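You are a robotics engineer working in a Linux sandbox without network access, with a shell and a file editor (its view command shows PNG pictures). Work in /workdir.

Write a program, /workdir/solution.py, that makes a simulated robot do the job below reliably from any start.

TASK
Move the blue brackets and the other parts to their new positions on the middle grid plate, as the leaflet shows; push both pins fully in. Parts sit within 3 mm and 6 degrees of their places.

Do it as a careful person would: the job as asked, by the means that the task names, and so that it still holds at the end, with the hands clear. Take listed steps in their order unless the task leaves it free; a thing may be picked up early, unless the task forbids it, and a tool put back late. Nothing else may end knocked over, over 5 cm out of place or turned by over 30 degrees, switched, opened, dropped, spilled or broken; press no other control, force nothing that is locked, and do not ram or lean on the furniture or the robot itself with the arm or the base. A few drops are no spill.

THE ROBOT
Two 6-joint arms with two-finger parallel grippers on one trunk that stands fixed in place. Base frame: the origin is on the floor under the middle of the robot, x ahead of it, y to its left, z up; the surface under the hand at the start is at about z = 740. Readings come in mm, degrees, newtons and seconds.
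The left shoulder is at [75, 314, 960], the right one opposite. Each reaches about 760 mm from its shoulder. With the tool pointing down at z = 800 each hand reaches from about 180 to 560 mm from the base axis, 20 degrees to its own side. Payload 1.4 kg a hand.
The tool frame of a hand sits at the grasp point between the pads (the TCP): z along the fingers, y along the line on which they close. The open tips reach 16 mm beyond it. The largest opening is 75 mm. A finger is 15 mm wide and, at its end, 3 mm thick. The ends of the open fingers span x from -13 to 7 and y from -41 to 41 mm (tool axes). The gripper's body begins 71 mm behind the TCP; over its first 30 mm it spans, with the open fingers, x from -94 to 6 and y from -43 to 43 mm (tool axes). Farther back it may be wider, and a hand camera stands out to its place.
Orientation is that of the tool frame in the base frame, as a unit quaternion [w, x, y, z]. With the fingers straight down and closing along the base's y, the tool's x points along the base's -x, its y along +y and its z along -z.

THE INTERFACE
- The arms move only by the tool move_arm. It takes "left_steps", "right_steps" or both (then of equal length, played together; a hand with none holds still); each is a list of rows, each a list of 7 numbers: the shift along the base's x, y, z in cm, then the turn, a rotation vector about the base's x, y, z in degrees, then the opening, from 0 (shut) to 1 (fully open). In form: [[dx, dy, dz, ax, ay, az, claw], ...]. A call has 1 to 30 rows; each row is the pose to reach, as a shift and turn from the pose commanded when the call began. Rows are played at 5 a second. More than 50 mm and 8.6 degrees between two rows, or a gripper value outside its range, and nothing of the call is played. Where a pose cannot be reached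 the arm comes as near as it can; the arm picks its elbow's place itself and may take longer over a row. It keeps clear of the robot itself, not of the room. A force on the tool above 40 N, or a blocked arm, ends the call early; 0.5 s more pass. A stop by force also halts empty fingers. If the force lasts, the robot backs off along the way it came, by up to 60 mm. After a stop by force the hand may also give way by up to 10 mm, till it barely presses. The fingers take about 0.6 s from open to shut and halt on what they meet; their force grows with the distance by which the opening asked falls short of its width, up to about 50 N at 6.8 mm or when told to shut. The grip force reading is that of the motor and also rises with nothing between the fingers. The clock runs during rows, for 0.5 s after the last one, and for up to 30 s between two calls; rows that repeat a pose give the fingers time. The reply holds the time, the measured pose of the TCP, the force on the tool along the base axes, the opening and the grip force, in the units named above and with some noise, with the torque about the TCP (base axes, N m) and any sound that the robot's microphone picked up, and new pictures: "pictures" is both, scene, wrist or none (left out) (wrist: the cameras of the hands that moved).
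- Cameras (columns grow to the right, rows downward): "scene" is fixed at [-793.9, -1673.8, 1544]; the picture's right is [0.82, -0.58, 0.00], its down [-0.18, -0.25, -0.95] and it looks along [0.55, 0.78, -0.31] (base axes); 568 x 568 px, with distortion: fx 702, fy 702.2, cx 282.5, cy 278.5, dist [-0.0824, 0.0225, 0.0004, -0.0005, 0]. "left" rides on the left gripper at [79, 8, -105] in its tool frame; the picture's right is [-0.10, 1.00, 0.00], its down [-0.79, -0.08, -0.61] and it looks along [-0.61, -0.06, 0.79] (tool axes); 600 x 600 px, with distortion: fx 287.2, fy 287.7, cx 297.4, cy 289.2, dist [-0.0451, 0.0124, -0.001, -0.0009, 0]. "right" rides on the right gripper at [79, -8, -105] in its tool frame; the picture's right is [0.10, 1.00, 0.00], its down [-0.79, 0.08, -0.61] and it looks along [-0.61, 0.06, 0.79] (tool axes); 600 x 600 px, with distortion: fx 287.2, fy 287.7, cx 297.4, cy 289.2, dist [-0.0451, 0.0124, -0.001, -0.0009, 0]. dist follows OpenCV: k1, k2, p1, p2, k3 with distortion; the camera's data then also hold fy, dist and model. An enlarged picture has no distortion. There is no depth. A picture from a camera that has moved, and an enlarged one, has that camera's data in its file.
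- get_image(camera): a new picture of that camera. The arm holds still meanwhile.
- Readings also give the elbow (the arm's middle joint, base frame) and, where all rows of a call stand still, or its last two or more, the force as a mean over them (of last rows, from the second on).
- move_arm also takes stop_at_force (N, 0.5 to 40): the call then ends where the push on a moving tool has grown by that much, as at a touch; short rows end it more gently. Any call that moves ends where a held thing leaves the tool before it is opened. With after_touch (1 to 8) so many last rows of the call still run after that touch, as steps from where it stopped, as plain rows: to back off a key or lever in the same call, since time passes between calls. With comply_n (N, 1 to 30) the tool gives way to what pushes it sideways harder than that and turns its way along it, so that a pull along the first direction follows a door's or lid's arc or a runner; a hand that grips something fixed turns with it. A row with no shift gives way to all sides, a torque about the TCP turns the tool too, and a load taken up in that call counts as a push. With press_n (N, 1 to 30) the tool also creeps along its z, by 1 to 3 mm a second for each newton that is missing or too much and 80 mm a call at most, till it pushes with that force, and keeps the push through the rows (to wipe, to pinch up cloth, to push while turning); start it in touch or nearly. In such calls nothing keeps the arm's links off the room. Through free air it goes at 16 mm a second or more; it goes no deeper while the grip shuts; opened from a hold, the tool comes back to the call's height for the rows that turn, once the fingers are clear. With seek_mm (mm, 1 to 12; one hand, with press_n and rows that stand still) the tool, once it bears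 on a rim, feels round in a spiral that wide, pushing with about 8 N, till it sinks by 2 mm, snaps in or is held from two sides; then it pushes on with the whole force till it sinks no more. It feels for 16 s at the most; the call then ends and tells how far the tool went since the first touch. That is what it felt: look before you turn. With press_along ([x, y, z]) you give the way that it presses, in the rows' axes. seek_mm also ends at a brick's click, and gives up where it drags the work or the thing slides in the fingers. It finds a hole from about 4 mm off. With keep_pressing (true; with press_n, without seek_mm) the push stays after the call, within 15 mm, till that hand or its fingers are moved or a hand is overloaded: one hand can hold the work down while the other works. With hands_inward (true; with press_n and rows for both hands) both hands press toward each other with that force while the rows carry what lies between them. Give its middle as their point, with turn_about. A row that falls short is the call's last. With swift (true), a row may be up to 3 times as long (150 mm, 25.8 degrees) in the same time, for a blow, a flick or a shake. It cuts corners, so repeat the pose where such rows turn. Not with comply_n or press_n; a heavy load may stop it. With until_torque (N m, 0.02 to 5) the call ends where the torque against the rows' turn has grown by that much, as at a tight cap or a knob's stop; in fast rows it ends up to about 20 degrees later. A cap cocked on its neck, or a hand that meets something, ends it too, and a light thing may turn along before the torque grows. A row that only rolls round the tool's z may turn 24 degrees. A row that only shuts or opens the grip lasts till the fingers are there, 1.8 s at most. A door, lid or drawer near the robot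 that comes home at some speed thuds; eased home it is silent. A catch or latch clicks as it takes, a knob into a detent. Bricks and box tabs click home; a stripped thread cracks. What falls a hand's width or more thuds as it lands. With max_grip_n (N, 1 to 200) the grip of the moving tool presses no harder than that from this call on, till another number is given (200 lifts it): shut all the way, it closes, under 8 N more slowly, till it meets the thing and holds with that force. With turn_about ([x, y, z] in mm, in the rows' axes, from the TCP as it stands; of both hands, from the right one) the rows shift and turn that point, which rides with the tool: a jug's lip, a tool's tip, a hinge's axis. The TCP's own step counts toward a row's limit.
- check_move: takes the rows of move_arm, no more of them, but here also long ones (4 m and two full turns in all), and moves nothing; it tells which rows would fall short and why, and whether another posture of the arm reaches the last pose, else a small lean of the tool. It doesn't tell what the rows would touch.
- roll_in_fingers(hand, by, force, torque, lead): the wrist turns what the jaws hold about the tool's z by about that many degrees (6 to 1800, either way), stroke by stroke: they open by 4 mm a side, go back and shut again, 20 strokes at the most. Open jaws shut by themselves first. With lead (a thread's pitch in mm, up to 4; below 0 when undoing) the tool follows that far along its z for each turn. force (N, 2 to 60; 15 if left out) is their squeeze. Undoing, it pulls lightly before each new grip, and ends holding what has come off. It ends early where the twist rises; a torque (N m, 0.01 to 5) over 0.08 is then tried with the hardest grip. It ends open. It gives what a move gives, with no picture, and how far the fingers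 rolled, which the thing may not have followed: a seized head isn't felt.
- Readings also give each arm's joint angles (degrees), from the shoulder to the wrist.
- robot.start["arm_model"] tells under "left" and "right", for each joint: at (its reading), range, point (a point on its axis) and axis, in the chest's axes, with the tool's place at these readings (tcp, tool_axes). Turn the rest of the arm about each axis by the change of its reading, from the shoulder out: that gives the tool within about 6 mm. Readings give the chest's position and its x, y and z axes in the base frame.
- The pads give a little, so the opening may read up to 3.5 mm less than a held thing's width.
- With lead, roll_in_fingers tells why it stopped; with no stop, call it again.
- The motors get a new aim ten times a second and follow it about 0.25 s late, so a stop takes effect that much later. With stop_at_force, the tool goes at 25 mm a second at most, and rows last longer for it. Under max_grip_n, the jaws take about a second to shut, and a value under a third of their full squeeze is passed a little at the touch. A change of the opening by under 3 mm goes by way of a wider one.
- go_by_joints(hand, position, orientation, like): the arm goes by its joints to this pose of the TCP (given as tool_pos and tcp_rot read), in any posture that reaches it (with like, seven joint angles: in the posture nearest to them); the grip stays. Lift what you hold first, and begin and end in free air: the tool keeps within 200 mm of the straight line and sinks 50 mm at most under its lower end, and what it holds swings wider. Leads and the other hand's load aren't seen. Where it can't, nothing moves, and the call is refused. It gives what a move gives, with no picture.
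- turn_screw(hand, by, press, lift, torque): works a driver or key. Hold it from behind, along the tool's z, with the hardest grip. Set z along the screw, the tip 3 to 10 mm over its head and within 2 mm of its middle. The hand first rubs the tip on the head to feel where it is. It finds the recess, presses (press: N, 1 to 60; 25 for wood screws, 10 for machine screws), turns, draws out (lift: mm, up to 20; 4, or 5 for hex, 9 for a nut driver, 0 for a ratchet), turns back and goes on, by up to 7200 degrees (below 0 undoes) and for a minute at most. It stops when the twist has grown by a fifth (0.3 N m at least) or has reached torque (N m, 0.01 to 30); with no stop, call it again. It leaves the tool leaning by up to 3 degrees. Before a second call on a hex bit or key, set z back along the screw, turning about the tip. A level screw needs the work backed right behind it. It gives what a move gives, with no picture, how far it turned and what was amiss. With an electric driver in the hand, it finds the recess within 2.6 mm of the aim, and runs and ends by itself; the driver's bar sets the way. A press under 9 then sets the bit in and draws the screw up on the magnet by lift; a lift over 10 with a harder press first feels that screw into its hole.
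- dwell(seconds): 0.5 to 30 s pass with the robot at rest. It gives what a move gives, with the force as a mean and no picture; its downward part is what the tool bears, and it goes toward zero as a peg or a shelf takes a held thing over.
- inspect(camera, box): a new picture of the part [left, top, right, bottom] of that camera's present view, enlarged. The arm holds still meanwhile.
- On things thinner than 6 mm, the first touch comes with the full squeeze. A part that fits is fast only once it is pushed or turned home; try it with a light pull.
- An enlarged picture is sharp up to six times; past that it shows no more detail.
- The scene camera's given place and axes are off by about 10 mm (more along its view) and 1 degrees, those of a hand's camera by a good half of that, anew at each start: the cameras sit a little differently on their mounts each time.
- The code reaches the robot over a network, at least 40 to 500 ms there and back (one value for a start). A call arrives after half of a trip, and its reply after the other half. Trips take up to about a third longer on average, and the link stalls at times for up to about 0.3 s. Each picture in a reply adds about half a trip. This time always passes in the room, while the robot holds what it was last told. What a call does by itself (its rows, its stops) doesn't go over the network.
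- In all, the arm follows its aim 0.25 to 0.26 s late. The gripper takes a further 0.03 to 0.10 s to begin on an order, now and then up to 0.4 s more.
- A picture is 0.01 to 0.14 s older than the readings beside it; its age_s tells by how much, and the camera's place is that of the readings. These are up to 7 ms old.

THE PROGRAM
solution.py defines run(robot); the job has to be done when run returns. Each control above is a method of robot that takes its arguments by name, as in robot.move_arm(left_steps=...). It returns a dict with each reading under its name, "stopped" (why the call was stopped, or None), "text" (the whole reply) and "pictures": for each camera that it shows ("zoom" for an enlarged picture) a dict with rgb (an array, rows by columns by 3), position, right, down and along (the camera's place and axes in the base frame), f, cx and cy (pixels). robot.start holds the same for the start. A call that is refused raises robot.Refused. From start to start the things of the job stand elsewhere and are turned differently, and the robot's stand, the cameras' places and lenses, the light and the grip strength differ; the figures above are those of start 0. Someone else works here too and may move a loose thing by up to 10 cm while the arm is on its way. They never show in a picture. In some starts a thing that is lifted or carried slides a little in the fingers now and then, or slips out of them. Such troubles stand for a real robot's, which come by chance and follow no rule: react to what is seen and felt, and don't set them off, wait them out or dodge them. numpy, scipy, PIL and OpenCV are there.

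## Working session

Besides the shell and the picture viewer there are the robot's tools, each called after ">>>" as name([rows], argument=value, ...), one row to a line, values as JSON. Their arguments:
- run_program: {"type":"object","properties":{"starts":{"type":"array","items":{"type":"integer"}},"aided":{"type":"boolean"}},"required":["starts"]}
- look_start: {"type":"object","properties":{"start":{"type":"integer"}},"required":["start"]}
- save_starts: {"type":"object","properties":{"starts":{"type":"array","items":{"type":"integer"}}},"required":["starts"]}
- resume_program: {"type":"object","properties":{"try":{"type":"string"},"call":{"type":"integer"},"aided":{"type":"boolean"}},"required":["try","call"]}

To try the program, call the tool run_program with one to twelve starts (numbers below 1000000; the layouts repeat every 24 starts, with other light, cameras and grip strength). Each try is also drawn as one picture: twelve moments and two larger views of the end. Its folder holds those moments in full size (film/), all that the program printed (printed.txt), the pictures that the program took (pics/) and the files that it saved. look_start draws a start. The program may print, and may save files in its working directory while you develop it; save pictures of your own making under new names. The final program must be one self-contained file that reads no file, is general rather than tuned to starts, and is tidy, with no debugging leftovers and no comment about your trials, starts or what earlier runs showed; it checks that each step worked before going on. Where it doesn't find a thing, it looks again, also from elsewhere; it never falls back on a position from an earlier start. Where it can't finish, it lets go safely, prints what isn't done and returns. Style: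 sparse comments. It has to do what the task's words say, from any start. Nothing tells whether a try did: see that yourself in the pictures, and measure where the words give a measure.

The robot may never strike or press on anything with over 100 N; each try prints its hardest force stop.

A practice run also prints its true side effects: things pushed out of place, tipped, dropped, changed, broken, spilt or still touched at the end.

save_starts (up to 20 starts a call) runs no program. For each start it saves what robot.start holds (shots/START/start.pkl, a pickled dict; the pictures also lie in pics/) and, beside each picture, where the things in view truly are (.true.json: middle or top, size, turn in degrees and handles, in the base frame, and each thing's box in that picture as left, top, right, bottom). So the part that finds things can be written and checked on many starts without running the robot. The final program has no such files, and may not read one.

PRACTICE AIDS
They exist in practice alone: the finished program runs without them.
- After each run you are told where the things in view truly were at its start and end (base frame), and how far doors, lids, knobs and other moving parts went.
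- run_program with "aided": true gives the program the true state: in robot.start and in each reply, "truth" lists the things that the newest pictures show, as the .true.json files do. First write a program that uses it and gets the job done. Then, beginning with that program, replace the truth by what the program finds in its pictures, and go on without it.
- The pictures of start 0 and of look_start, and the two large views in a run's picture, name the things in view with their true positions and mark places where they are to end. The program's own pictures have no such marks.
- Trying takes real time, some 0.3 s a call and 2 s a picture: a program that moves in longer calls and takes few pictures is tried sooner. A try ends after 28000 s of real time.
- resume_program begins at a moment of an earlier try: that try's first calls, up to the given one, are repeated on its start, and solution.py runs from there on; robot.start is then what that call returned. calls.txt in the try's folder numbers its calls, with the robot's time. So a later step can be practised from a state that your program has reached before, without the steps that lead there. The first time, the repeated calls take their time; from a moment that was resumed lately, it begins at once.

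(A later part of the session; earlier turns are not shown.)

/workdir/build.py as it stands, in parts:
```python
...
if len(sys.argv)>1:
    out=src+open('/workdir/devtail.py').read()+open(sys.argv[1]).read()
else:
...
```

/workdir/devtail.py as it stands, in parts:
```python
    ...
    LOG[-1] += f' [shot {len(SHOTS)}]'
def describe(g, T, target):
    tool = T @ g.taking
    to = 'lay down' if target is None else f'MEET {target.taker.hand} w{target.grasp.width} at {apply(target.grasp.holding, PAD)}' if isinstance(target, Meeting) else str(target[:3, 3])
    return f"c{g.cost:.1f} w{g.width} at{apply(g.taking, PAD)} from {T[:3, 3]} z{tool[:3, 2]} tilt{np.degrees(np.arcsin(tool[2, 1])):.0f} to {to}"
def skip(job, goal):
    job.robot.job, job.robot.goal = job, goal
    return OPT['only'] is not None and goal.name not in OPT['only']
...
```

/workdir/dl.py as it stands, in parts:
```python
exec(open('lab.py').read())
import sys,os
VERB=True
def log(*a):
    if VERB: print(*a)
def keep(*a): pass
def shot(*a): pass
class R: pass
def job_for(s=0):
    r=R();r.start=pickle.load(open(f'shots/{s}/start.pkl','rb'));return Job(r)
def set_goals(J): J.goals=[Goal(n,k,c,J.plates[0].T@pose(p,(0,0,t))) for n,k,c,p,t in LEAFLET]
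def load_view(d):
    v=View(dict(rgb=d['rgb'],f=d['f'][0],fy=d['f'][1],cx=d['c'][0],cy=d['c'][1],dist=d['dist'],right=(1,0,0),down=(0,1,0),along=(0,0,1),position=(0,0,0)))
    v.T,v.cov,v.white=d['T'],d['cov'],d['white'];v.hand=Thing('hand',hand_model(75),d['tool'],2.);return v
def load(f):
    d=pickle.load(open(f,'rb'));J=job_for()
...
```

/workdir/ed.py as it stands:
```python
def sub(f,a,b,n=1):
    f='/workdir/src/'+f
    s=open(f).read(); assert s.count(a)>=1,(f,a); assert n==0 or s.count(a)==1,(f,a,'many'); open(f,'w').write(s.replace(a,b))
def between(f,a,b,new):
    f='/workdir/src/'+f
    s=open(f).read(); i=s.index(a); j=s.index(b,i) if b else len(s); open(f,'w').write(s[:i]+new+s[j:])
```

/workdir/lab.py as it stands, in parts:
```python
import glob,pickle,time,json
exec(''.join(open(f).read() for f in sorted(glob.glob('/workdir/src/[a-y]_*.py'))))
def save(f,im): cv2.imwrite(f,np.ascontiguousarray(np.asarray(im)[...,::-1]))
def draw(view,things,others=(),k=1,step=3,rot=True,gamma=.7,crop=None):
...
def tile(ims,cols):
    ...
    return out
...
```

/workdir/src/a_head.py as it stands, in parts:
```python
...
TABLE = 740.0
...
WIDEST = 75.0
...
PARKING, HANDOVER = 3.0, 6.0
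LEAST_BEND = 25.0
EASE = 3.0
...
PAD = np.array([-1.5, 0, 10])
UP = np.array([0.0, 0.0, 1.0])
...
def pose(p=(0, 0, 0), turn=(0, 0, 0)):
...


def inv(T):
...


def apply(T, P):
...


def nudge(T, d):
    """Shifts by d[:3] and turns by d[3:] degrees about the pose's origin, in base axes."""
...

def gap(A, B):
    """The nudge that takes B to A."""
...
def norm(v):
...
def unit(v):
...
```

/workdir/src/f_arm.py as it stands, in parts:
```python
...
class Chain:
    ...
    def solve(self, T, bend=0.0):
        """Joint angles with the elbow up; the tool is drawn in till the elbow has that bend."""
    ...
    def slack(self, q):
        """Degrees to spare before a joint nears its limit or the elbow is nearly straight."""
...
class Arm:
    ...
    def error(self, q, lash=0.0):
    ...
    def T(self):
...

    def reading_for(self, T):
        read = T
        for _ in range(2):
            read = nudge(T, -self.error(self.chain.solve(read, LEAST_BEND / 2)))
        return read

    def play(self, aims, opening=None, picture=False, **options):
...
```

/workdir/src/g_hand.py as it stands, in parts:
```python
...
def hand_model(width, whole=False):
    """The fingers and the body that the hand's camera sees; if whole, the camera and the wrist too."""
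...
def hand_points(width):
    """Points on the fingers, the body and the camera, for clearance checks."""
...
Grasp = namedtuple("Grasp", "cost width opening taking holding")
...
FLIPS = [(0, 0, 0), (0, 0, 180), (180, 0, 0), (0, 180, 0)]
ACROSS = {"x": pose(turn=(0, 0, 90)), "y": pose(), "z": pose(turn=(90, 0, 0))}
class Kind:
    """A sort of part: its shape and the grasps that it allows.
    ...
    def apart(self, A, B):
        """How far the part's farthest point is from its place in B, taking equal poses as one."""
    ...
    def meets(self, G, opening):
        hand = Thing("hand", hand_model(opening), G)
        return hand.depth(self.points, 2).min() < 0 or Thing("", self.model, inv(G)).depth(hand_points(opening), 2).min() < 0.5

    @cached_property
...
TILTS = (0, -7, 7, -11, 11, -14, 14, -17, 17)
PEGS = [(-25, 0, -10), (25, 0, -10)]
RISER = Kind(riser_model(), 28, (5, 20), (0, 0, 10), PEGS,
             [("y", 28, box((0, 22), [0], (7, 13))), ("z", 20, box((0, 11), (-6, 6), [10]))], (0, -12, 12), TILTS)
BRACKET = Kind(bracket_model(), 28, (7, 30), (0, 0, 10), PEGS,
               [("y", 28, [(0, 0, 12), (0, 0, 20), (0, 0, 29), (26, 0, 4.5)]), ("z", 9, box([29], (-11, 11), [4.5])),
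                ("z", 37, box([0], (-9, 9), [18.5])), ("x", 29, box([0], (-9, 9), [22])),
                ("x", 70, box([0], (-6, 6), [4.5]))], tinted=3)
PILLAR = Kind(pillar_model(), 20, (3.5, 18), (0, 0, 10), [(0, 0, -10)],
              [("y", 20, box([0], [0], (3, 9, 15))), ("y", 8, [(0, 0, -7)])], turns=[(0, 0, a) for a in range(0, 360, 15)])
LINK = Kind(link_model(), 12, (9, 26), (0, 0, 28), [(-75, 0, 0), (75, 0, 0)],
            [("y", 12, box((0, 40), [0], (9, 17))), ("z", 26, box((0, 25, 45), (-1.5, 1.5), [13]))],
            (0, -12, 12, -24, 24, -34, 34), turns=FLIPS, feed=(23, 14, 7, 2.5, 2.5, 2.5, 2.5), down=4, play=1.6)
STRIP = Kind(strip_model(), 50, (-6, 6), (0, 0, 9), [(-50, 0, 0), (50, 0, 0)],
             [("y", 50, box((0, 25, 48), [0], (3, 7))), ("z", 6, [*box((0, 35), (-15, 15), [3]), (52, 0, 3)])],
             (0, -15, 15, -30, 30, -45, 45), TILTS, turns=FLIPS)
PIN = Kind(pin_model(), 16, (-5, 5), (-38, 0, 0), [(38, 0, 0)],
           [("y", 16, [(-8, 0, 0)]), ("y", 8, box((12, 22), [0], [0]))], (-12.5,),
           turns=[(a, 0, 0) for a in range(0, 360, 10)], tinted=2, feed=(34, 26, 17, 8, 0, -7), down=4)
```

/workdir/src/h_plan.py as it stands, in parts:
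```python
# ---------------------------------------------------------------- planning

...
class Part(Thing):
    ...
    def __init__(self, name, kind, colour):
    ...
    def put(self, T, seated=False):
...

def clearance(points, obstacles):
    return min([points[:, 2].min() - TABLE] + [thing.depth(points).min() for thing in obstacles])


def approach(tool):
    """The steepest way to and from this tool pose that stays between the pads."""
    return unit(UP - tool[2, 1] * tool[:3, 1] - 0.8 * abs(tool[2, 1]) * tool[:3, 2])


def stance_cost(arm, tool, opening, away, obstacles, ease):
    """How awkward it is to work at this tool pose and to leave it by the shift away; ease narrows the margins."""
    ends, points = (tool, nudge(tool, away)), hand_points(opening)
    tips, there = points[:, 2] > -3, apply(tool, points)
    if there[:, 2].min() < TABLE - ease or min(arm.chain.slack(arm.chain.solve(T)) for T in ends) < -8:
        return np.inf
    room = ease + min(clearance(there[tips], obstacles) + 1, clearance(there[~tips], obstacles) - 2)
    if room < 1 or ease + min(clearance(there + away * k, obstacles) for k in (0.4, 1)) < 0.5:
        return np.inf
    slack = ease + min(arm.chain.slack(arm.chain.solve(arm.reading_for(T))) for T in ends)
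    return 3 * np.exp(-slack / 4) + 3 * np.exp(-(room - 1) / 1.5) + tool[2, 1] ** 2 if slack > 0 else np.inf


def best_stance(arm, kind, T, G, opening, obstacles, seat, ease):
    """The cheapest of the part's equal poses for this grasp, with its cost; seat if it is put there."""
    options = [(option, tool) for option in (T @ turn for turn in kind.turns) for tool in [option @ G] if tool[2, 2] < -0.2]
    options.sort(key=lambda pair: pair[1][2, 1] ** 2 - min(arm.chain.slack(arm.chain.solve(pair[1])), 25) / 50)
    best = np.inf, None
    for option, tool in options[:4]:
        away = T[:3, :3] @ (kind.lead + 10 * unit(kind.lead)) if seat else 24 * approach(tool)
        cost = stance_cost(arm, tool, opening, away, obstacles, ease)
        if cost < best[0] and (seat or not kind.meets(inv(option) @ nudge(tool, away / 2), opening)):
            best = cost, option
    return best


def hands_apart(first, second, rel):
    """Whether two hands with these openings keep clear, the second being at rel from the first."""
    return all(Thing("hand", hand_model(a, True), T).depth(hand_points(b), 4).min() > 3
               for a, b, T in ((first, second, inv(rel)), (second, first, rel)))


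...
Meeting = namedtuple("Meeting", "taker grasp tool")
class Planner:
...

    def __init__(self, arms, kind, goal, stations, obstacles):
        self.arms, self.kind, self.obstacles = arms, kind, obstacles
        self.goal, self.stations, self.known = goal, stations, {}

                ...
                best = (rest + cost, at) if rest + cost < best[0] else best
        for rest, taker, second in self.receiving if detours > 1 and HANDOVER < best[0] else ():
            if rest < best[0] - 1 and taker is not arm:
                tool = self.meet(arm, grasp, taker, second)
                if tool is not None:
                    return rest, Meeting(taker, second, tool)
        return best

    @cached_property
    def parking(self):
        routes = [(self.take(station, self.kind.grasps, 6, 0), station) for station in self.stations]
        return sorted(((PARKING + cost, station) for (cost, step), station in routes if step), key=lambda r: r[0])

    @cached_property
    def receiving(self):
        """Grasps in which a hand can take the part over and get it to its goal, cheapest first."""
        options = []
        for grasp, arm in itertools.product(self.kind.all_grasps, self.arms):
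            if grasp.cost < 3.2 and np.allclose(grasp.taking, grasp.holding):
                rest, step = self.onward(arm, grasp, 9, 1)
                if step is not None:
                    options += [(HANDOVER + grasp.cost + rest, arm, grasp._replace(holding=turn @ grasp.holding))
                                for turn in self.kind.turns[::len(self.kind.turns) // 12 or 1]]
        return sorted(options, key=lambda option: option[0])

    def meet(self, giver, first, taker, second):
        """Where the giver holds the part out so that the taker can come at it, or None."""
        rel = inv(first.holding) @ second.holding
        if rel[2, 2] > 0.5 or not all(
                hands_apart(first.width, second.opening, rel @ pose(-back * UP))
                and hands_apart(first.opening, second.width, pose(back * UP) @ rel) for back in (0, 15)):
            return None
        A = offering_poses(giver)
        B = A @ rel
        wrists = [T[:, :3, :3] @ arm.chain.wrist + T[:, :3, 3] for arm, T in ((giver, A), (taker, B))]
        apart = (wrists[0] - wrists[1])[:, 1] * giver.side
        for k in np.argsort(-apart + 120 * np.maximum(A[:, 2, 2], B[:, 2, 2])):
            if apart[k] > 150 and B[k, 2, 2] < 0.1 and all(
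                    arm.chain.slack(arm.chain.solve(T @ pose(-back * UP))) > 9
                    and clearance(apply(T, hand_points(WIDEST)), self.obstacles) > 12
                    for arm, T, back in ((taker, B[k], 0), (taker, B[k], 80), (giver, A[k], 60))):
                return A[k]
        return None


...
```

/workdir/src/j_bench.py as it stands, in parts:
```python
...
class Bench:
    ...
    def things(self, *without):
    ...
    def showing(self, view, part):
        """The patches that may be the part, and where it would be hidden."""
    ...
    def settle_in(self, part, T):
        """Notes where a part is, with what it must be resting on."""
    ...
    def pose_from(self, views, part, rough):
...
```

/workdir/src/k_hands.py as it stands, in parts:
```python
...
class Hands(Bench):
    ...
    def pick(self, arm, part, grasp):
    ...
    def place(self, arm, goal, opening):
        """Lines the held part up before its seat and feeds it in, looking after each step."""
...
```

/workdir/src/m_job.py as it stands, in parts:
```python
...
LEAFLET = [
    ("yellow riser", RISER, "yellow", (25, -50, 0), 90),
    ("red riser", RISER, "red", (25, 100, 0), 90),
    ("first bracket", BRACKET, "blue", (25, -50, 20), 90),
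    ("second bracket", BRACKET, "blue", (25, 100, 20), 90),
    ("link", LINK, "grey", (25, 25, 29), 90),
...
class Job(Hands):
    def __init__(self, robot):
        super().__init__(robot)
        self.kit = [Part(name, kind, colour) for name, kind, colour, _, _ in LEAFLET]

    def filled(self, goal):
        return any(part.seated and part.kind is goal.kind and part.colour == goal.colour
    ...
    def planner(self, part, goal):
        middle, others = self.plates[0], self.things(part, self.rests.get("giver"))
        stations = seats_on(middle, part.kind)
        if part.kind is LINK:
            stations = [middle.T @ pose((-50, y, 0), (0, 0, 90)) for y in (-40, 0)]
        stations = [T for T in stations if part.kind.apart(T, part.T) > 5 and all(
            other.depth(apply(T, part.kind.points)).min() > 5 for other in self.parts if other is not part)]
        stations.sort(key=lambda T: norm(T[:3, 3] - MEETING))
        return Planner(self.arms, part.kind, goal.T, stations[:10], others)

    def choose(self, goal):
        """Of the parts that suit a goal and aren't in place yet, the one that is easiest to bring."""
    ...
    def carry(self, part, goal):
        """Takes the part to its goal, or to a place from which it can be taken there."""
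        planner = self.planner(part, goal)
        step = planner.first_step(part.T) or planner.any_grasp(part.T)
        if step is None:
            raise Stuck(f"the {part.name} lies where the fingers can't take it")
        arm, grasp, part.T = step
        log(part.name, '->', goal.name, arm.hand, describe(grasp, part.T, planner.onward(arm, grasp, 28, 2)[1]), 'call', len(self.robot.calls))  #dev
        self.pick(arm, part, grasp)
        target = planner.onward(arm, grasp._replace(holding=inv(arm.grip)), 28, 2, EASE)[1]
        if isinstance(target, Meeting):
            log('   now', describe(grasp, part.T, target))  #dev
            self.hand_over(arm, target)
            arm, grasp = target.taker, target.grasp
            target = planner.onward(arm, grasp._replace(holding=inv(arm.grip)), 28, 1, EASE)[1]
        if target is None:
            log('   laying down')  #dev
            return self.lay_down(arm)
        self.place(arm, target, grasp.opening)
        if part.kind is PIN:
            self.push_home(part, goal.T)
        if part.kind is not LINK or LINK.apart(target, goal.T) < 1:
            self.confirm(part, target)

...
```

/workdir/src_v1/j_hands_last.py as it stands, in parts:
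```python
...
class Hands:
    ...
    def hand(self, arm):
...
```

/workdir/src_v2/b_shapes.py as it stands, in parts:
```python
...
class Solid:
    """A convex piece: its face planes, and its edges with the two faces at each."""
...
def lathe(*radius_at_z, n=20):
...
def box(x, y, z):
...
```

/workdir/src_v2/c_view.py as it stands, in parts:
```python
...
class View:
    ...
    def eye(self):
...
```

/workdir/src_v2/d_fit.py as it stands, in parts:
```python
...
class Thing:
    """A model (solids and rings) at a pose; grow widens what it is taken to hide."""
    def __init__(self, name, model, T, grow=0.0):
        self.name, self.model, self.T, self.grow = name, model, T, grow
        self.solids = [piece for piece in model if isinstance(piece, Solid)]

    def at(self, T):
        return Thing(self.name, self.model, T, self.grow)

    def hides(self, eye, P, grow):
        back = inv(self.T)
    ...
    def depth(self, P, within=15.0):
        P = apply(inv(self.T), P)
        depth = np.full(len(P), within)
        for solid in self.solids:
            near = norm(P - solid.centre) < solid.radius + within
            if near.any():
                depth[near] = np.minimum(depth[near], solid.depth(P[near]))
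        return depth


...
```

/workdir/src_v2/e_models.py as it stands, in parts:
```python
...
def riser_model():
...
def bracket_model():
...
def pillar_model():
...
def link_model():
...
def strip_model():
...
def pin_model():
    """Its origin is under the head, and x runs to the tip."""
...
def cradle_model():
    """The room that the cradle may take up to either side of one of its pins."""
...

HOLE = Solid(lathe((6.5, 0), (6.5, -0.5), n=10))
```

```bash
cd /workdir; python3 - <<'E'
from ed import *
between('g_hand.py','    @cached_property\n    def all_grasps','\n\nTILTS','''    def bearing(self, G, width):
        """The lesser of the areas in mm² by which the two pads bear on the part."""
        pads = [box(range(-7, 5, 2), [side * (width / 2 - 1)], range(15, -6, -2)) for side in (-1, 1)]
        return min(4 * (Thing("part", self.model, inv(G)).depth(pad, 1) < 0).sum() for pad in pads)

    @cached_property
    def all_grasps(self):
        grasps = list(self.grasps)
        for axis, width, spots in self.pinches:
            for spot, angle, flip, shallow in itertools.product(spots, range(0, 360, 15), (0, 180), (0, 3)):
                at = pose(spot) @ ACROSS[axis] @ pose(turn=(0, angle, 0)) @ pose(turn=(0, 0, flip))
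                G = at @ pose(-PAD - shallow * UP)
                area = self.bearing(G, width)
                if area < 18 or self.meets(G, width + 3):
                    continue
                for opening in {min(width + margin, WIDEST) for margin in (7, 14)}:
                    if not self.meets(G, opening):
                        cost = 1.8 + (60 / area) ** 2 + norm(spot - self.centre) / 30 + 4 * (opening < width + 8)
                        grasps += [Grasp(cost + abs(tilt) / 8, width, opening, at @ pose(turn=(tilt, 0, 0)) @ inv(at) @ G, G)
                                   for tilt in (0, -16, 16)]
        return sorted(grasps, key=lambda grasp: grasp.cost)
''')
between('g_hand.py','PEGS = ','\n\n# ---' if '# ---------------------------------------------------------------- planning' in open('src/g_hand.py').read() else None,'''PEGS = [(-25, 0, -10), (25, 0, -10)]
BY_PEG = [("x", 8, [(25, 0, -6)]), ("y", 8, [(25, 0, -6)])]
RISER = Kind(riser_model(), 28, (5, 20), (0, 0, 10), PEGS,
             [("y", 28, [*box((0, 22), [0], (7, 13)), (33, 0, 10)]),
              ("z", 20, [*box((0, 11), (-6, 6), [10]), *box([0], (-12, 12), [10])]), *BY_PEG], (0, -12, 12), TILTS)
BRACKET = Kind(bracket_model(), 28, (7, 30), (0, 0, 10), PEGS,
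               [("y", 28, [(0, 0, 12), (0, 0, 20), (0, 0, 29), (26, 0, 4.5)]), ("z", 9, box([29], (-11, 11), [4.5])),
                ("z", 37, box([0], (-9, 9), [18.5])), ("x", 29, box([0], (-9, 9), [22])),
                ("x", 70, box([0], (-6, 6), [4.5])), ("y", 7, [(0, 10.5, 31)]), *BY_PEG], tinted=3)
PILLAR = Kind(pillar_model(), 20, (3.5, 18), (0, 0, 10), [(0, 0, -10)],
              [("y", 20, box([0], [0], (3, 9, 15))), ("y", 8, [(0, 0, -6)]), ("y", 6, [(0, 0, 24)])],
              turns=[(0, 0, a) for a in range(0, 360, 15)])
LINK = Kind(link_model(), 12, (9, 26), (0, 0, 28), [(-75, 0, 0), (75, 0, 0)],
            [("y", 12, box((0, 40, 70), [0], (9, 17))), ("z", 26, box((0, 25, 45, 70), (-1.5, 1.5), [13]))],
            (0, -12, 12, -24, 24, -34, 34), turns=FLIPS, feed=(23, 14, 7, 2.5, 2.5, 2.5, 2.5), down=4, play=1.6)
STRIP = Kind(strip_model(), 50, (-6, 6), (0, 0, 9), [(-50, 0, 0), (50, 0, 0)],
             [("y", 50, box((0, 25, 48), [0], (3, 6.5))), ("z", 6, [*box((0, 35), (-15, 15), [3]), (52, 0, 3)])],
             (0, -15, 15, -30, 30, -45, 45), TILTS, turns=FLIPS)
PIN = Kind(pin_model(), 16, (-5, 5), (-38, 0, 0), [(38, 0, 0)],
           [("y", 16, [(-8, 0, 0)]), ("y", 8, box((12, 22), [0], [0]))], (-12.5,),
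           turns=[(a, 0, 0) for a in range(0, 360, 10)], tinted=2, feed=(34, 26, 17, 8, 0, -7), down=4)


''')
sub('e_models.py','''HOLE = Solid(lathe((6.5, 0), (6.5, -0.5), n=10))
''','''HOLE = Solid(lathe((6.5, 0), (6.5, -0.5), n=10))
TRUNK = Thing("trunk", [Solid(box((-300, 185), (-400, 400), (600, 860)), drawn=False)], np.eye(4))
''')
sub('h_plan.py','''[thing.depth(points).min() for thing in obstacles])''','''[thing.depth(points).min() for thing in (TRUNK, *obstacles)])''')
between('h_plan.py','def best_stance','def hands_apart','''def best_stance(arm, kind, T, grasp, obstacles, seat, ease):
    """The cheapest of the part's equal poses for this grasp, with its cost; seat if it is put there."""
    G = grasp.holding if seat else grasp.taking
    options = [(option, tool) for option in (T @ turn for turn in kind.turns) for tool in [option @ G] if tool[2, 2] < -0.2]
    options.sort(key=lambda pair: pair[1][2, 1] ** 2 - min(arm.chain.slack(arm.chain.solve(pair[1])), 25) / 50)
    best = np.inf, None
    for option, tool in options[:4]:
        away = T[:3, :3] @ (kind.lead + 10 * unit(kind.lead)) if seat else 24 * approach(tool)
        cost = stance_cost(arm, tool, grasp.opening, away, obstacles, ease)
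        if cost < best[0] and (clearance(apply(tool, hand_points(grasp.width)), obstacles) > 1.5 - ease if seat
                               else not kind.meets(inv(option) @ nudge(tool, away / 2), grasp.opening)):
            best = cost, option
    return best


''')
between('h_plan.py','    def __init__(self, arms, kind','    @cached_property\n    def parking','''    def __init__(self, arms, kind, goal, stations, obstacles, failed):
        self.arms, self.kind, self.obstacles, self.failed = arms, kind, obstacles, failed
        self.goal, self.stations, self.known = goal, stations, {}

    def stance(self, arm, T, grasp, seat, ease=0.0):
        key = arm.hand, T.tobytes(), (grasp.holding if seat else grasp.taking).tobytes(), grasp.opening, seat, ease
        if key not in self.known:
            self.known[key] = best_stance(arm, self.kind, T, grasp, self.obstacles, seat, ease)
        return self.known[key]

    def lifting(self, arm, T, grasp):
        """The cost and the pose of a pick; grasps like those that have failed cost more."""
        cost, at = self.stance(arm, T, grasp, False)
        if at is not None:
            cost += 1.5 * sum(hand is arm and norm(gap(old.taking, grasp.taking)) < 20 for hand, old in self.failed)
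        return cost + grasp.cost, at

    def first_step(self, T):
        """The arm, the grasp and the pose by which to pick the part up, or None."""
        return (self.take(T, self.kind.grasps, PARKING + 1.5, 0)[1] or self.take(T, self.kind.grasps, 13, 1)[1]
                or self.take(T, self.kind.all_grasps, 28, 2)[1])

    def any_grasp(self, T):
        """The easiest way to lift the part, wherever it can be taken from there."""
        best = np.inf, None
        for grasp, arm in itertools.product(self.kind.all_grasps, self.arms):
            if grasp.cost < best[0]:
                cost, at = self.lifting(arm, T, grasp)
                best = (cost, (arm, grasp, at)) if cost < best[0] else best
        return best[1]

    def take(self, T, grasps, limit, detours):
        best = limit, None
        for grasp, arm in itertools.product(grasps, self.arms):
            if grasp.cost < best[0]:
                cost, at = self.lifting(arm, T, grasp)
                if cost < best[0]:
                    rest, step = self.onward(arm, grasp, best[0] - cost, detours)
                    if step is not None:
                        best = cost + rest, (arm, grasp, at)
        return best

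    def onward(self, arm, grasp, limit, detours, ease=0.0):
        """The cost and the next step with the part in hand: a pose to put it at, a meeting, or None."""
        cost, at = self.stance(arm, self.goal, grasp, True, ease)
        sight = unit(apply(grasp.holding, arm.mount[:3, 3]) - self.kind.centre)
        edge_on = self.kind is STRIP and abs(sight[2]) < 0.36 - ease / 40
        best = (cost, at) if cost < limit and not edge_on else (limit, None)
        for rest, station in self.parking if detours > 0 and PARKING < best[0] else ():
            if rest < best[0]:
                cost, at = self.stance(arm, station, grasp, True, ease)
                best = (rest + cost, at) if rest + cost < best[0] else best
        for rest, taker, second in self.receiving if detours > 1 and HANDOVER < best[0] else ():
            if rest < best[0] - 1 and taker is not arm:
                tool = self.meet(arm, grasp, taker, second)
                if tool is not None:
                    return rest, Meeting(taker, second, tool)
        return best

''')
sub('m_job.py','''stations[:10], others)''','''stations[:10], others, self.failed)''')
sub('m_job.py','''for name, kind, colour, _, _ in LEAFLET]
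''','''for name, kind, colour, _, _ in LEAFLET]
        self.failed = []
''')
sub('m_job.py','''        self.pick(arm, part, grasp)
''','''        self.failed = [*self.failed, (arm, grasp)]
        self.pick(arm, part, grasp)
''')
sub('m_job.py','''        self.place(arm, target, grasp.opening)
''','''        self.place(arm, target, grasp.opening)
        self.failed = []
''')
E
cat > w2.py <<'E'
exec(open('dl.py').read())
for n in 'RISER BRACKET PILLAR LINK STRIP PIN'.split():
    k=globals()[n];t=time.time();g=k.all_grasps;print(n,len(k.grasps),len(g),round(time.time()-t,1),{w:(sum(x.width==w for x in g),round(min(x.cost for x in g[:] if x.width==w),1)) for w in sorted({x.width for x in g})})
arm=job_for().arms[0]
for g in STRIP.grasps:
    if abs(g.taking[2,1])<1e-6 and round(apply(g.taking,PAD)[0]) in (0,-45,45):
        lean=np.degrees(np.arctan2(g.taking[0,2],-g.taking[2,2]))
        if lean>14: print(round(lean),round(apply(g.taking,PAD)[0]),round(unit(apply(g.holding,arm.mount[:3,3])-STRIP.centre)[2],2),end=' | ')
E
python3 w2.py; grep -h "^strip ->" runs/01[0-4]*/log.txt | cut -c1-150
```

```text
RISER 486 4752 1.3 {20: (1470, np.float64(2.1)), 28: (3282, 0.0)}
BRACKET 18 3348 1.7 {7: (219, np.float64(2.6)), 9: (243, np.float64(3.3)), 28: (2310, 0.0), 70: (576, np.float64(6.3))}
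PILLAR 18 18 0.2 {20: (18, 0.0)}
LINK 126 5436 1.6 {12: (2478, 0.0), 26: (2958, np.float64(1.9))}
STRIP 1134 5982 1.1 {6: (1962, np.float64(2.4)), 50: (4020, 0.0)}
PIN 18 18 0.1 {16: (18, 0.0)}
15 0 0.64 | 20 0 0.57 | 25 0 0.5 | 30 0 0.42 | 35 0 0.34 | 40 0 0.26 | 45 0 0.17 | 50 0 0.09 | 15 -45 0.5 | 15 45 0.82 | 20 -45 0.44 | 20 45 0.75 | 25 -45 0.38 | 25 45 0.67 | 30 -45 0.32 | 30 45 0.58 | 35 -45 0.26 | 35 45 0.48 | 40 -45 0.2 | 40 45 0.37 | 45 -45 0.13 | 45 45 0.25 | 50 -45 0.07 | 50 45 0.13 | strip -> strip left c0.6 w50 at[0.  0.  2.4] from [611.7 439.2 752.1] z[ 0.5  0.2 -0.9] tilt0 to [446.3  58.7 778.2] call 290
strip -> strip left c1.3 w50 at[0.  0.  2.8] from [637.2 468.5 750.5] z[ 0.6 -0.2 -0.8] tilt-0 to [443.5  59.2 778.2] call 246
```

```bash
cd /workdir; cat > w2b.py <<'E'
exec(open('dl.py').read())
for k,(axis,width,spot) in ((PILLAR,('y',20,(0,0,9))),(PIN,('y',16,(-8,0,0))),(BRACKET,('z',37,(0,9,18.5)))):
  for angle in (0,90,180):
    at = pose(spot) @ ACROSS[axis] @ pose(turn=(0, angle, 0));G=at@pose(-PAD)
    print(k.bearing(G,width),k.meets(G,width+3),k.meets(G,width+14),Thing('p',k.model,inv(G)).depth(box(range(-7,5,2),[width/2-1],[9]),1))
E
python3 w2b.py
```

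```text
0 False False [0 0 0 0 0 0]
0 False False [0 0 0 0 0 0]
0 False False [0 0 0 0 0 0]
0 False False [0 0 0 0 0 0]
0 False False [0 0 0 0 0 0]
0 False False [0 0 0 0 0 0]
12 False False [ 0  0  0 -1  0  0]
0 True True [1 1 0 0 0 0]
12 True True [ 0  0  0 -1  0  0]
```

```bash
cd /workdir; python3 - <<'E'
from ed import *
sub('d_fit.py','np.full(len(P), within)','np.full(len(P), float(within))')
sub('g_hand.py','''        hand = Thing("hand", hand_model(opening), G)
        return hand.depth(self.points, 2).min() < 0 or Thing("", self.model, inv(G)).depth(hand_points(opening), 2).min() < 0.5
''','''        hand, part = Thing("hand", hand_model(opening), G), Thing("part", self.model, inv(G))
        return hand.depth(self.points, 2).min() < -1 or part.depth(hand_points(opening), 2).min() < 1
''')
sub('h_plan.py','depth(hand_points(b), 4).min() > 3','depth(hand_points(b), 5).min() > 4')
sub('h_plan.py','abs(sight[2]) < 0.36 - ease / 40','abs(sight[2]) < 0.33 - ease / 30')
E
python3 w2.py | head -6
cat > w3.py <<'E'
# synthetic drops: quasi-static settling, then ask the planner
exec(open('dl.py').read())
VERB=False
def dense(kind):
    P=np.vstack([np.linspace(a,b,int(norm(b-a)/3)+2) for s in kind.model if isinstance(s,Solid) for a,b in s.ends])
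    return np.unique(np.round(P*2)/2,axis=0)
def settle(kind,T,obs,rng,n=2500):
    P=dense(kind);c=kind.body.mean(0)
    obs=[o for o in obs if o.depth(apply(T,c)[None]-(0,0,60),120).min()<120]
    def ok(T):
        Q=apply(T,P)
        return Q[:,2].min()>TABLE and all(o.depth(Q,1).min()>0 for o in obs)
    while ok(nudge(T,-1.0*UP)): T=nudge(T,-1.0*UP)
    for i in range(n):
        s=2.5*10**(-1.3*rng.random());d=rng.standard_normal(6)*s*(0.7,0.7,0.5,*[110/kind.radius]*3);d[2]=-abs(d[2])*0.6
        p=apply(T,c);U=nudge(pose(p),d)@pose(-p)@T
        if ok(U): T=U
    return T
if __name__=='__main__':
  rng=np.random.default_rng(int(sys.argv[1]));out=[]
  J,_,_,_,_=load('runs/018_start19/k014_study.pkl');_,p,_,v,_=load('runs/018_start19/k014_study.pkl')
  J.settle_in([q for q in J.kit if q.name==p.name][0],J.pose_from(v,p,_ if False else pickle.load(open('runs/018_start19/k014_study.pkl','rb'))['T']))
  for goal in J.goals:
    part=J.choose(goal);start=part.T
    for k in range(int(sys.argv[2])):
        a=rng.random();xy=start[:2,3]*a+goal.T[:2,3]*(1-a)+rng.standard_normal(2)*25
        T=pose((*xy,930));T[:3,:3]=Rotation.random(random_state=rng).as_matrix()
        T=settle(part.kind,T,J.things(part,*J.rests.values()),rng)
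        out.append(dict(goal=goal.name,part=part.name,T=T,parts={p.name:(p.T,p.seated) for p in J.parts if p is not part},rests={k:r.T for k,r in J.rests.items()}))
    J.settle_in(part,goal.T)
  pickle.dump(out,open(f'drops{sys.argv[1]}.pkl','wb'))
E
(time python3 w3.py 1 10) 2>&1 | tail -5 & python3 w3.py 2 10; wait
```

```text
RISER 486 4962 1.4 {8: (72, np.float64(6.2)), 20: (1608, np.float64(2.1)), 28: (3282, 0.0)}
BRACKET 18 4188 1.7 {7: (264, np.float64(2.6)), 8: (72, np.float64(6.4)), 9: (294, np.float64(3.1)), 28: (2322, 0.0), 29: (108, np.float64(3.1)), 37: (552, np.float64(2.8)), 70: (576, np.float64(6.3))}
PILLAR 18 1806 0.5 {6: (24, np.float64(11.3)), 8: (36, np.float64(5.8)), 20: (1746, 0.0)}
LINK 126 5970 1.4 {12: (2478, 0.0), 26: (3492, np.float64(1.9))}
STRIP 1134 6132 1.3 {6: (2004, np.float64(2.4)), 50: (4128, 0.0)}
PIN 18 1350 0.4 {8: (756, np.float64(2.1)), 16: (594, 0.0)}

real	1m50.813s
user	1m43.009s
sys	0m0.576s
```

```bash
cd /workdir; cat > w4.py <<'E'
exec(open('dl.py').read())
VERB=False
exec(open('devtail.py').read().split('def describe')[1].split('def skip')[0].join(['def describe','']))
np.set_printoptions(precision=1,suppress=True)
def scene(J,d):
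    K={p.name:p for p in J.kit};J.parts=[]
    for n,(T,se) in d['parts'].items(): K[n].put(T,se);J.parts.append(K[n])
    J.rests={k:Thing('cradle',cradle_model(),T,1.) for k,T in d['rests'].items()}
    part=K[d['part']];J.settle_in(part,d['T']);return part,[g for g in J.goals if g.name==d['goal']][0]
if __name__=='__main__':
  J=load('runs/018_start19/k014_study.pkl')[0]
  D=pickle.load(open(f'drops{sys.argv[1]}.pkl','rb'));from collections import Counter;stat={}
  for i,d in enumerate(D):
    if len(sys.argv)>2 and str(i) not in sys.argv[2:]: continue
    part,goal=scene(J,d);t=time.time();pl=J.planner(part,goal);step=pl.first_step(part.T);how='plan'
    if step is None: step=pl.any_grasp(part.T);how='any' if step else 'NONE'
    else:
        to=pl.onward(step[0],step[1],28,2)[1];how='meet' if isinstance(to,Meeting) else 'direct' if part.kind.apart(to,goal.T)<1 else 'park'
    t=time.time()-t;stat.setdefault(goal.name.split()[-1],Counter())[how]+=1
    if how in('NONE','any') or t>8 or len(sys.argv)>2: print(i,goal.name,how,f'{t:.0f}s',apply(part.T,part.kind.centre),'x',part.T[:3,0],'z',part.T[:3,2],f'c{step[1].cost:.1f} w{step[1].width}' if step else '',flush=True)
  print({k:dict(v) for k,v in stat.items()})
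E
(time python3 w4.py 1) > o1.txt 2>&1 & python3 w4.py 2 > o2.txt 2>&1; wait; cat o1.txt o2.txt
```

```text
Still running in the background as job /tmp/bash_jobs.1000/08f70bd7f32f (pid 4953).
```

```bash
cd /workdir; cat o1.txt o2.txt
```

```text
0 yellow riser meet 45s [584.7 127.8 775. ] x [ 0.4 -0.9 -0. ] z [-0.  0. -1.] c2.6 w28
2 yellow riser meet 43s [565.3  56.3 774. ] x [-0.1  1.   0. ] z [1.  0.1 0. ] c2.3 w20
3 yellow riser meet 45s [543.4 -32.1 774. ] x [0.1 1.  0. ] z [-1.   0.1 -0. ] c2.3 w20
5 yellow riser meet 42s [533.6 121.8 775. ] x [ 1.   0.2 -0. ] z [-0.  0. -1.] c2.0 w28
6 yellow riser meet 36s [632.6 131.9 767.3] x [-0.9 -0.4  0.4] z [ 0.3 -0.9 -0.1] c2.3 w20
7 yellow riser meet 44s [547.3 138.4 774. ] x [-0.1 -1.   0. ] z [ 1.  -0.1 -0. ] c2.2 w20
8 yellow riser meet 39s [638.6 181.5 765.4] x [-0.9  0.2  0.3] z [-0.2 -1.   0.1] c2.1 w20
9 yellow riser direct 13s [587.7  47.1 772.8] x [ 0.8 -0.6  0. ] z [-0.4 -0.5  0.7] c7.0 w28
10 red riser NONE 2s [ 576.8 -119.7  758.4] x [-1. -0.  0.] z [-0.   0.9 -0.4] 
11 red riser meet 40s [599.8  -9.8 775. ] x [0.9 0.4 0. ] z [ 0. -0. -1.] c2.6 w28
12 red riser meet 29s [542.   40.7 780.1] x [ 1.   0.3 -0. ] z [ 0.2 -0.7 -0.7] c4.8 w28
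15 red riser meet 24s [ 659.7 -146.1  763.9] x [-0.3 -0.9  0.4] z [0.6 0.2 0.8] c4.6 w28
16 red riser meet 28s [549.7  42.  780.1] x [ 0.8 -0.6  0. ] z [-0.5 -0.6 -0.7] c4.3 w20
17 red riser meet 31s [567.3  64.8 774. ] x [-1.  -0.2 -0. ] z [ 0.2 -1.   0. ] c2.1 w20
18 red riser meet 28s [642.7 -21.4 766.7] x [-0.8  0.5  0.3] z [-0.3 -0.  -0.9] c2.6 w28
19 red riser meet 36s [567.9 -84.  772.8] x [-0.1  1.   0. ] z [0.7 0.1 0.7] c2.4 w20
20 first bracket meet 32s [579.3 -80.5 774. ] x [ 0.  1. -0.] z [-1.  0.  0.] c3.7 w9
21 first bracket meet 28s [549.1 -53.2 784.2] x [-0.7  0.2  0.7] z [-0.7 -0.3 -0.7] c2.9 w28
0 yellow riser meet 45s [542.7  42.6 775. ] x [-0. -1.  0.] z [ 0. -0. -1.] c2.7 w28
1 yellow riser direct 15s [543.2  11.7 772.8] x [-0.1 -1.   0. ] z [-0.7  0.   0.7] c7.0 w28
2 yellow riser meet 45s [586.4 150.9 774. ] x [ 0.4 -0.9  0. ] z [-0.9 -0.4  0. ] c2.4 w20
3 yellow riser NONE 3s [643.3  98.4 752.8] x [0.1 1.  0. ] z [-0.7  0.   0.7] 
4 yellow riser meet 41s [548.8  67.3 774. ] x [ 0.6  0.8 -0. ] z [ 0.8 -0.6  0. ] c2.1 w20
5 yellow riser direct 12s [605.6 199.2 756.4] x [ 0.9 -0.4 -0.1] z [0.3 0.6 0.8] c8.7 w28
6 yellow riser direct 16s [544.5 128.5 772.8] x [-0. -1. -0.] z [-0.7  0.   0.7] c7.0 w28
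7 yellow riser meet 34s [579.6 212.1 758. ] x [-1. -0.  0.] z [-0.   0.9 -0.3] c5.2 w20
8 yellow riser meet 41s [525.8  28.4 775. ] x [-0.8 -0.5 -0. ] z [ 0.  0. -1.] c2.7 w28
9 yellow riser meet 37s [650.3 163.9 764.6] x [-1.  -0.   0.3] z [-0.3 -0.  -1. ] c2.6 w28
10 red riser meet 29s [584.8 -19.1 780.1] x [-0.5 -0.9 -0. ] z [-0.6  0.4 -0.7] c4.4 w20
11 red riser meet 27s [ 635.6 -136.8  774. ] x [ 0.8 -0.6  0. ] z [-0.6 -0.8  0. ] c2.3 w20
12 red riser meet 36s [ 584.3 -166.9  775. ] x [ 0.  1. -0.] z [-0. -0. -1.] c4.8 w28
13 red riser meet 31s [584.6  88.3 774. ] x [-0.2 -1.   0. ] z [ 1.  -0.2  0. ] c4.3 w20
14 red riser meet 31s [597.5 -18.4 772.8] x [ 0.2 -1.  -0. ] z [0.7 0.2 0.7] c2.4 w20
15 red riser meet 29s [598.4  38.8 774.1] x [-0.4 -0.9 -0. ] z [-0.9  0.4 -0. ] c2.3 w20
16 red riser meet 42s [577.   94.7 775. ] x [0.7 0.8 0. ] z [-0.  0. -1.] c4.7 w28
18 red riser meet 25s [658.  -95.9 754.1] x [-0.9  0.4  0. ] z [ 0.4  0.9 -0. ] c2.3 w20
19 red riser meet 35s [529.6 103.6 774. ] x [0.1 1.  0. ] z [-1.   0.1  0. ] c2.3 w20
```

```bash
cd /workdir; kill -- -$(cat /tmp/bash_jobs.1000/08f70bd7f32f/pid); python3 -m cProfile -s cumtime w4.py 1 2 2>&1 | head -40 | cut -c1-130
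```

```text
2 yellow riser meet 53s [565.3  56.3 774. ] x [-0.1  1.   0. ] z [1.  0.1 0. ] c2.3 w20
{'riser': {'meet': 1}}
         23772156 function calls (23661457 primitive calls) in 55.366 seconds

   Ordered by: cumulative time

   ncalls  tottime  percall  cumtime  percall filename:lineno(function)
    381/1    0.112    0.000   55.373   55.373 {built-in method builtins.exec}
        1    0.002    0.002   55.373   55.373 w4.py:1(<module>)
        1    0.000    0.000   53.430   53.430 <string>:866(first_step)
     13/3    0.040    0.003   51.630   17.210 <string>:880(take)
    29206    0.180    0.000   50.736    0.002 <string>:853(stance)
    26704    0.473    0.000   50.463    0.002 <string>:814(best_stance)
    19162    0.536    0.000   44.237    0.002 <string>:801(stance_cost)
        3    0.000    0.000   40.343   13.448 functools.py:1009(__get__)
 2171/169    0.076    0.000   39.106    0.231 <string>:891(onward)
   294102    6.641    0.000   29.938    0.000 <string>:278(depth)
    17778    0.474    0.000   29.814    0.002 <string>:792(clearance)
        1    0.020    0.020   29.329   29.329 <string>:913(receiving)
207559/113653    0.157    0.000   26.561    0.000 {built-in method builtins.min}
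    12004    0.029    0.000   21.215    0.002 <string>:859(lifting)
   844966    1.110    0.000   12.471    0.000 <string>:63(norm)
     9075    0.040    0.000   12.160    0.001 <string>:810(<genexpr>)
     6050    0.100    0.000   11.377    0.002 <string>:574(reading_for)
   844966    4.422    0.000   11.208    0.000 _linalg.py:2623(norm)
     9075    0.082    0.000   10.843    0.001 <string>:808(<genexpr>)
    12100    0.163    0.000    9.287    0.001 <string>:553(error)
        1    0.000    0.000    9.214    9.214 <string>:908(parking)
    12100    0.544    0.000    9.115    0.001 <string>:546(effect)
  2195943    8.878    0.000    8.878    0.000 {method 'reduce' of 'numpy.ufunc' objects}
    71100    4.549    0.000    6.693    0.000 <string>:484(solve)
    12100    1.151    0.000    4.560    0.000 <string>:475(forward)
   205199    1.211    0.000    4.414    0.000 <string>:32(pose)
   480446    3.734    0.000    3.906    0.000 <string>:46(apply)
   305566    2.181    0.000    3.363    0.000 <string>:39(inv)
    47742    0.075    0.000    3.106    0.000 <string>:805(<genexpr>)
       56    0.011    0.000    2.965    0.053 __init__.py:1(<module>)
   819750    0.623    0.000    2.458    0.000 {method 'any' of 'numpy.ndarray' objects}
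   547077    1.573    0.000    2.222    0.000 _twodim_base_impl.py:176(eye)
   205199    2.126    0.000    2.126    0.000 {Rodrigues}
```

```bash
cd /workdir; python3 - <<'E'
from ed import *
between('g_hand.py','                for opening in {min(width','        return sorted(grasps','''                base = 1.8 + (60 / area) ** 2 + norm(spot - self.centre) / 30
                for margin, tilts in ((7, (0, 16)), (14, (0, 16)), (26, (31, 45))):
                    opening = min(width + margin, WIDEST)
                    if not self.meets(G, opening):
                        grasps += [Grasp(base + 4 * (opening < width + 8) + abs(tilt) / 8 + 5 * (abs(tilt) > 20),
                                         width, opening, at @ pose(turn=(tilt, 0, 0)) @ inv(at) @ G, G)
                                   for tilt in np.union1d(tilts, np.negative(tilts))]
''')
sub('d_fit.py','''        self.solids = [piece for piece in model if isinstance(piece, Solid)]
''','''        self.solids = [piece for piece in model if isinstance(piece, Solid)]

    @cached_property
    def radius(self):
        return max(norm(solid.points).max() for solid in self.solids)
''')
between('h_plan.py','def clearance','def approach','''def clearance(points, obstacles, margins=0.0):
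    """The least distance of the points from the table and the obstacles, beyond their margins."""
    lo, hi, depths = points.min(0), points.max(0), [points[:, 2] - TABLE]
    for thing in (TRUNK, *obstacles):
        if norm(thing.T[:3, 3] - thing.T[:3, 3].clip(lo, hi)) < thing.radius + 15:
            depths.append(thing.depth(points))
    return (np.min(depths, 0) - margins).min()


''')
sub('e_models.py','''TRUNK = Thing("trunk", [Solid(box((-300, 185), (-400, 400), (600, 860)), drawn=False)], np.eye(4))''',
'''TRUNK = Thing("trunk", [Solid(box((-200, 185), (-400, 400), (-120, 120)), drawn=False)], pose(TABLE * UP))''')
between('h_plan.py','def stance_cost','def best_stance','''def stance_cost(arm, tool, opening, away, obstacles, ease):
    """How awkward it is to work at this tool pose and to leave it by the shift away; ease narrows the margins."""
    points = hand_points(opening)
    there = apply(tool, points)
    if there[:, 2].min() < TABLE - ease or arm.chain.slack(arm.chain.solve(tool)) < -8:
        return np.inf
    room = ease + clearance(there, obstacles, np.where(points[:, 2] > -3, -1, 2))
    if room < 1:
        return np.inf
    read = arm.reading_for(tool)
    slack = ease + min(arm.chain.slack(arm.chain.solve(T)) for T in (read, nudge(read, away)))
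    if slack < 0 or ease + clearance(np.vstack([there + 0.4 * away, there + away]), obstacles) < 0.5:
        return np.inf
    return 3 * np.exp(-slack / 4) + 3 * np.exp(-(room - 1) / 1.5) + tool[2, 1] ** 2


''')
sub('f_arm.py','''        read = T
        for _ in range(2):
            read = nudge(T, -self.error(self.chain.solve(read, LEAST_BEND / 2)))
        return read
''','''        read = T
        for _ in range(rounds):
            read = nudge(T, -self.error(self.chain.solve(read, LEAST_BEND / 2)))
        return read
''')
sub('f_arm.py','def reading_for(self, T):','def reading_for(self, T, rounds=2):')
sub('h_plan.py','read = arm.reading_for(tool)','read = arm.reading_for(tool, 1)')
sub('h_plan.py','''                               else not kind.meets(inv(option) @ nudge(tool, away / 2), grasp.opening)):''',
'''                               else not any(kind.meets(inv(option) @ nudge(tool, k * away), grasp.opening) for k in (0, 0.5))):''')
sub('h_plan.py','''    def lifting(self, arm, T, grasp):''','''    def lifting(self, arm, T, grasp, ease=0.0):''')
sub('h_plan.py','''self.stance(arm, T, grasp, False)''','''self.stance(arm, T, grasp, False, ease)''')
sub('h_plan.py','''                cost, at = self.lifting(arm, T, grasp)
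                best = (cost, (arm''','''                cost, at = self.lifting(arm, T, grasp, EASE)
                best = (cost, (arm''')
between('h_plan.py','''        options = []
        for grasp, arm in itertools.product(self.kind.all_grasps, self.arms):
            if grasp.cost < 3.2''','    def meet(','''        options = []
        for grasp, arm in itertools.product(self.kind.all_grasps, self.arms):
            if grasp.cost < 3 and np.allclose(grasp.taking, grasp.holding) and sum(arm is o[1] for o in options) < 120:
                rest, step = self.onward(arm, grasp, 7, 1)
                if step is not None:
                    options += [(HANDOVER + grasp.cost + rest, arm, grasp._replace(holding=turn @ grasp.holding))
                                for turn in self.kind.turns[::len(self.kind.turns) // 12 or 1]]
        return sorted(options, key=lambda option: option[0])

''')
E
sed -i 's/or t>8 or/or t>25 or/' w4.py; time python3 w4.py 1 2 10 20; python3 w4.py 2 3
```

```text
2 yellow riser meet 12s [565.3  56.3 774. ] x [-0.1  1.   0. ] z [1.  0.1 0. ] c2.3 w20
10 red riser any 7s [ 576.8 -119.7  758.4] x [-1. -0.  0.] z [-0.   0.9 -0.4] c5.2 w20
20 first bracket meet 12s [579.3 -80.5 774. ] x [ 0.  1. -0.] z [-1.  0.  0.] c3.7 w9
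{'riser': {'meet': 1, 'any': 1}, 'bracket': {'meet': 1}}
3 yellow riser any 6s [643.3  98.4 752.8] x [0.1 1.  0. ] z [-0.7  0.   0.7] c5.2 w28
{'riser': {'any': 1}}
real	0m33.570s
user	0m29.702s
sys	0m0.238s
```

```bash
cd /workdir; mkdir -p snap && cp -r src snap/ && sed 's#/workdir/src/#/workdir/snap/src/#' lab.py > snap/lab.py && sed "s#open('lab.py')#open('snap/lab.py')#" dl.py > snap/dl.py && sed "s#open('dl.py')#open('snap/dl.py')#" w4.py > snap/w4.py; (OMP_NUM_THREADS=1 nohup python3 snap/w4.py 1 > o1.txt 2>&1 &) ; cat > w5.py <<'E'
exec(open('dl.py').read())
ims=[]
for f in sys.argv[1:]:
    J,part,rough,views,d=load(f)
    print('rough',rough[:3,3],'last',part.T[:3,3])
    T=J.pose_from(views,part,rough);print(None if T is None else T[:3,3])
    for v in views:
        found,hidden=J.showing(v,part)
        im=draw(v,[part.at(T)] if T is not None else [],[v.hand,*J.things(part)],rot=False).copy()
        for p in found: im[p]=im[p]//2+np.array([120,0,0],np.uint8)
        ims.append(cv2.resize(im[::-1,::-1],(440,440)))
save('o.png',tile(ims,3))
E
python3 w5.py runs/018_start17/k033_study.pkl runs/018_start17/k035_study.pkl
```

```text
rough [516.09 110.95 837.65] last [541.97  69.45 789.  ]
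   guess 0.81 [526.54  56.88 789.88] [0.15 0.   0.99] 68 0.6 468
   guess 0.87 [525.77  41.82 771.09] [ 0.68 -0.14  0.72] -46 0.3 314
   guess 0.87 [519.02  38.41 776.72] [0.93 0.03 0.35] -8 0.43 362
   guess 0.9 [540.73  35.92 779.31] [-0.23 -0.   -0.97] -83 0.18 168
   guess 0.93 [530.31  49.56 813.91] [ 0.21  0.01 -0.98] 108 0.7 428
   guess 0.96 [510.35  47.34 809.8 ] [ 1.    0.03 -0.04] 48 0.55 472
   guess 1.01 [555.01  26.93 766.23] [-0.9   0.38  0.21] -113 0.28 285
   guess 1.04 [539.1   45.17 784.38] [-0.75 -0.03  0.66] 20 0.5 415
[530.31  49.56 813.91]
rough [506.02  82.02 847.05] last [535.86  49.74 788.51]
   guess 1.88 [532.48   2.75 772.82] [ 0.6   0.25 -0.76] -44 0.46 182
   guess 1.9 [551.18   8.63 764.98] [-0.93 -0.26  0.26] -57 0.44 234
   guess 1.92 [545.37   6.26 780.88] [-0.84 -0.11 -0.52] -64 0.37 232
   guess 1.94 [540.75   2.78 781.6 ] [-0.13  0.4  -0.91] -84 0.5 194
   guess 1.97 [531.48   5.22 760.94] [ 0.58 -0.07  0.81] -77 0.36 244
   guess 2.08 [543.09  21.58 746.94] [ 0.85 -0.22  0.47] -14 0.44 57
   guess 2.1 [537.06  16.99 752.29] [0.99 0.06 0.15] 10 0.83 65
   guess 2.11 [559.55  23.92 763.32] [-0.05  0.05 -1.  ] -27 0.31 104
[537.06  16.99 752.29]
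```

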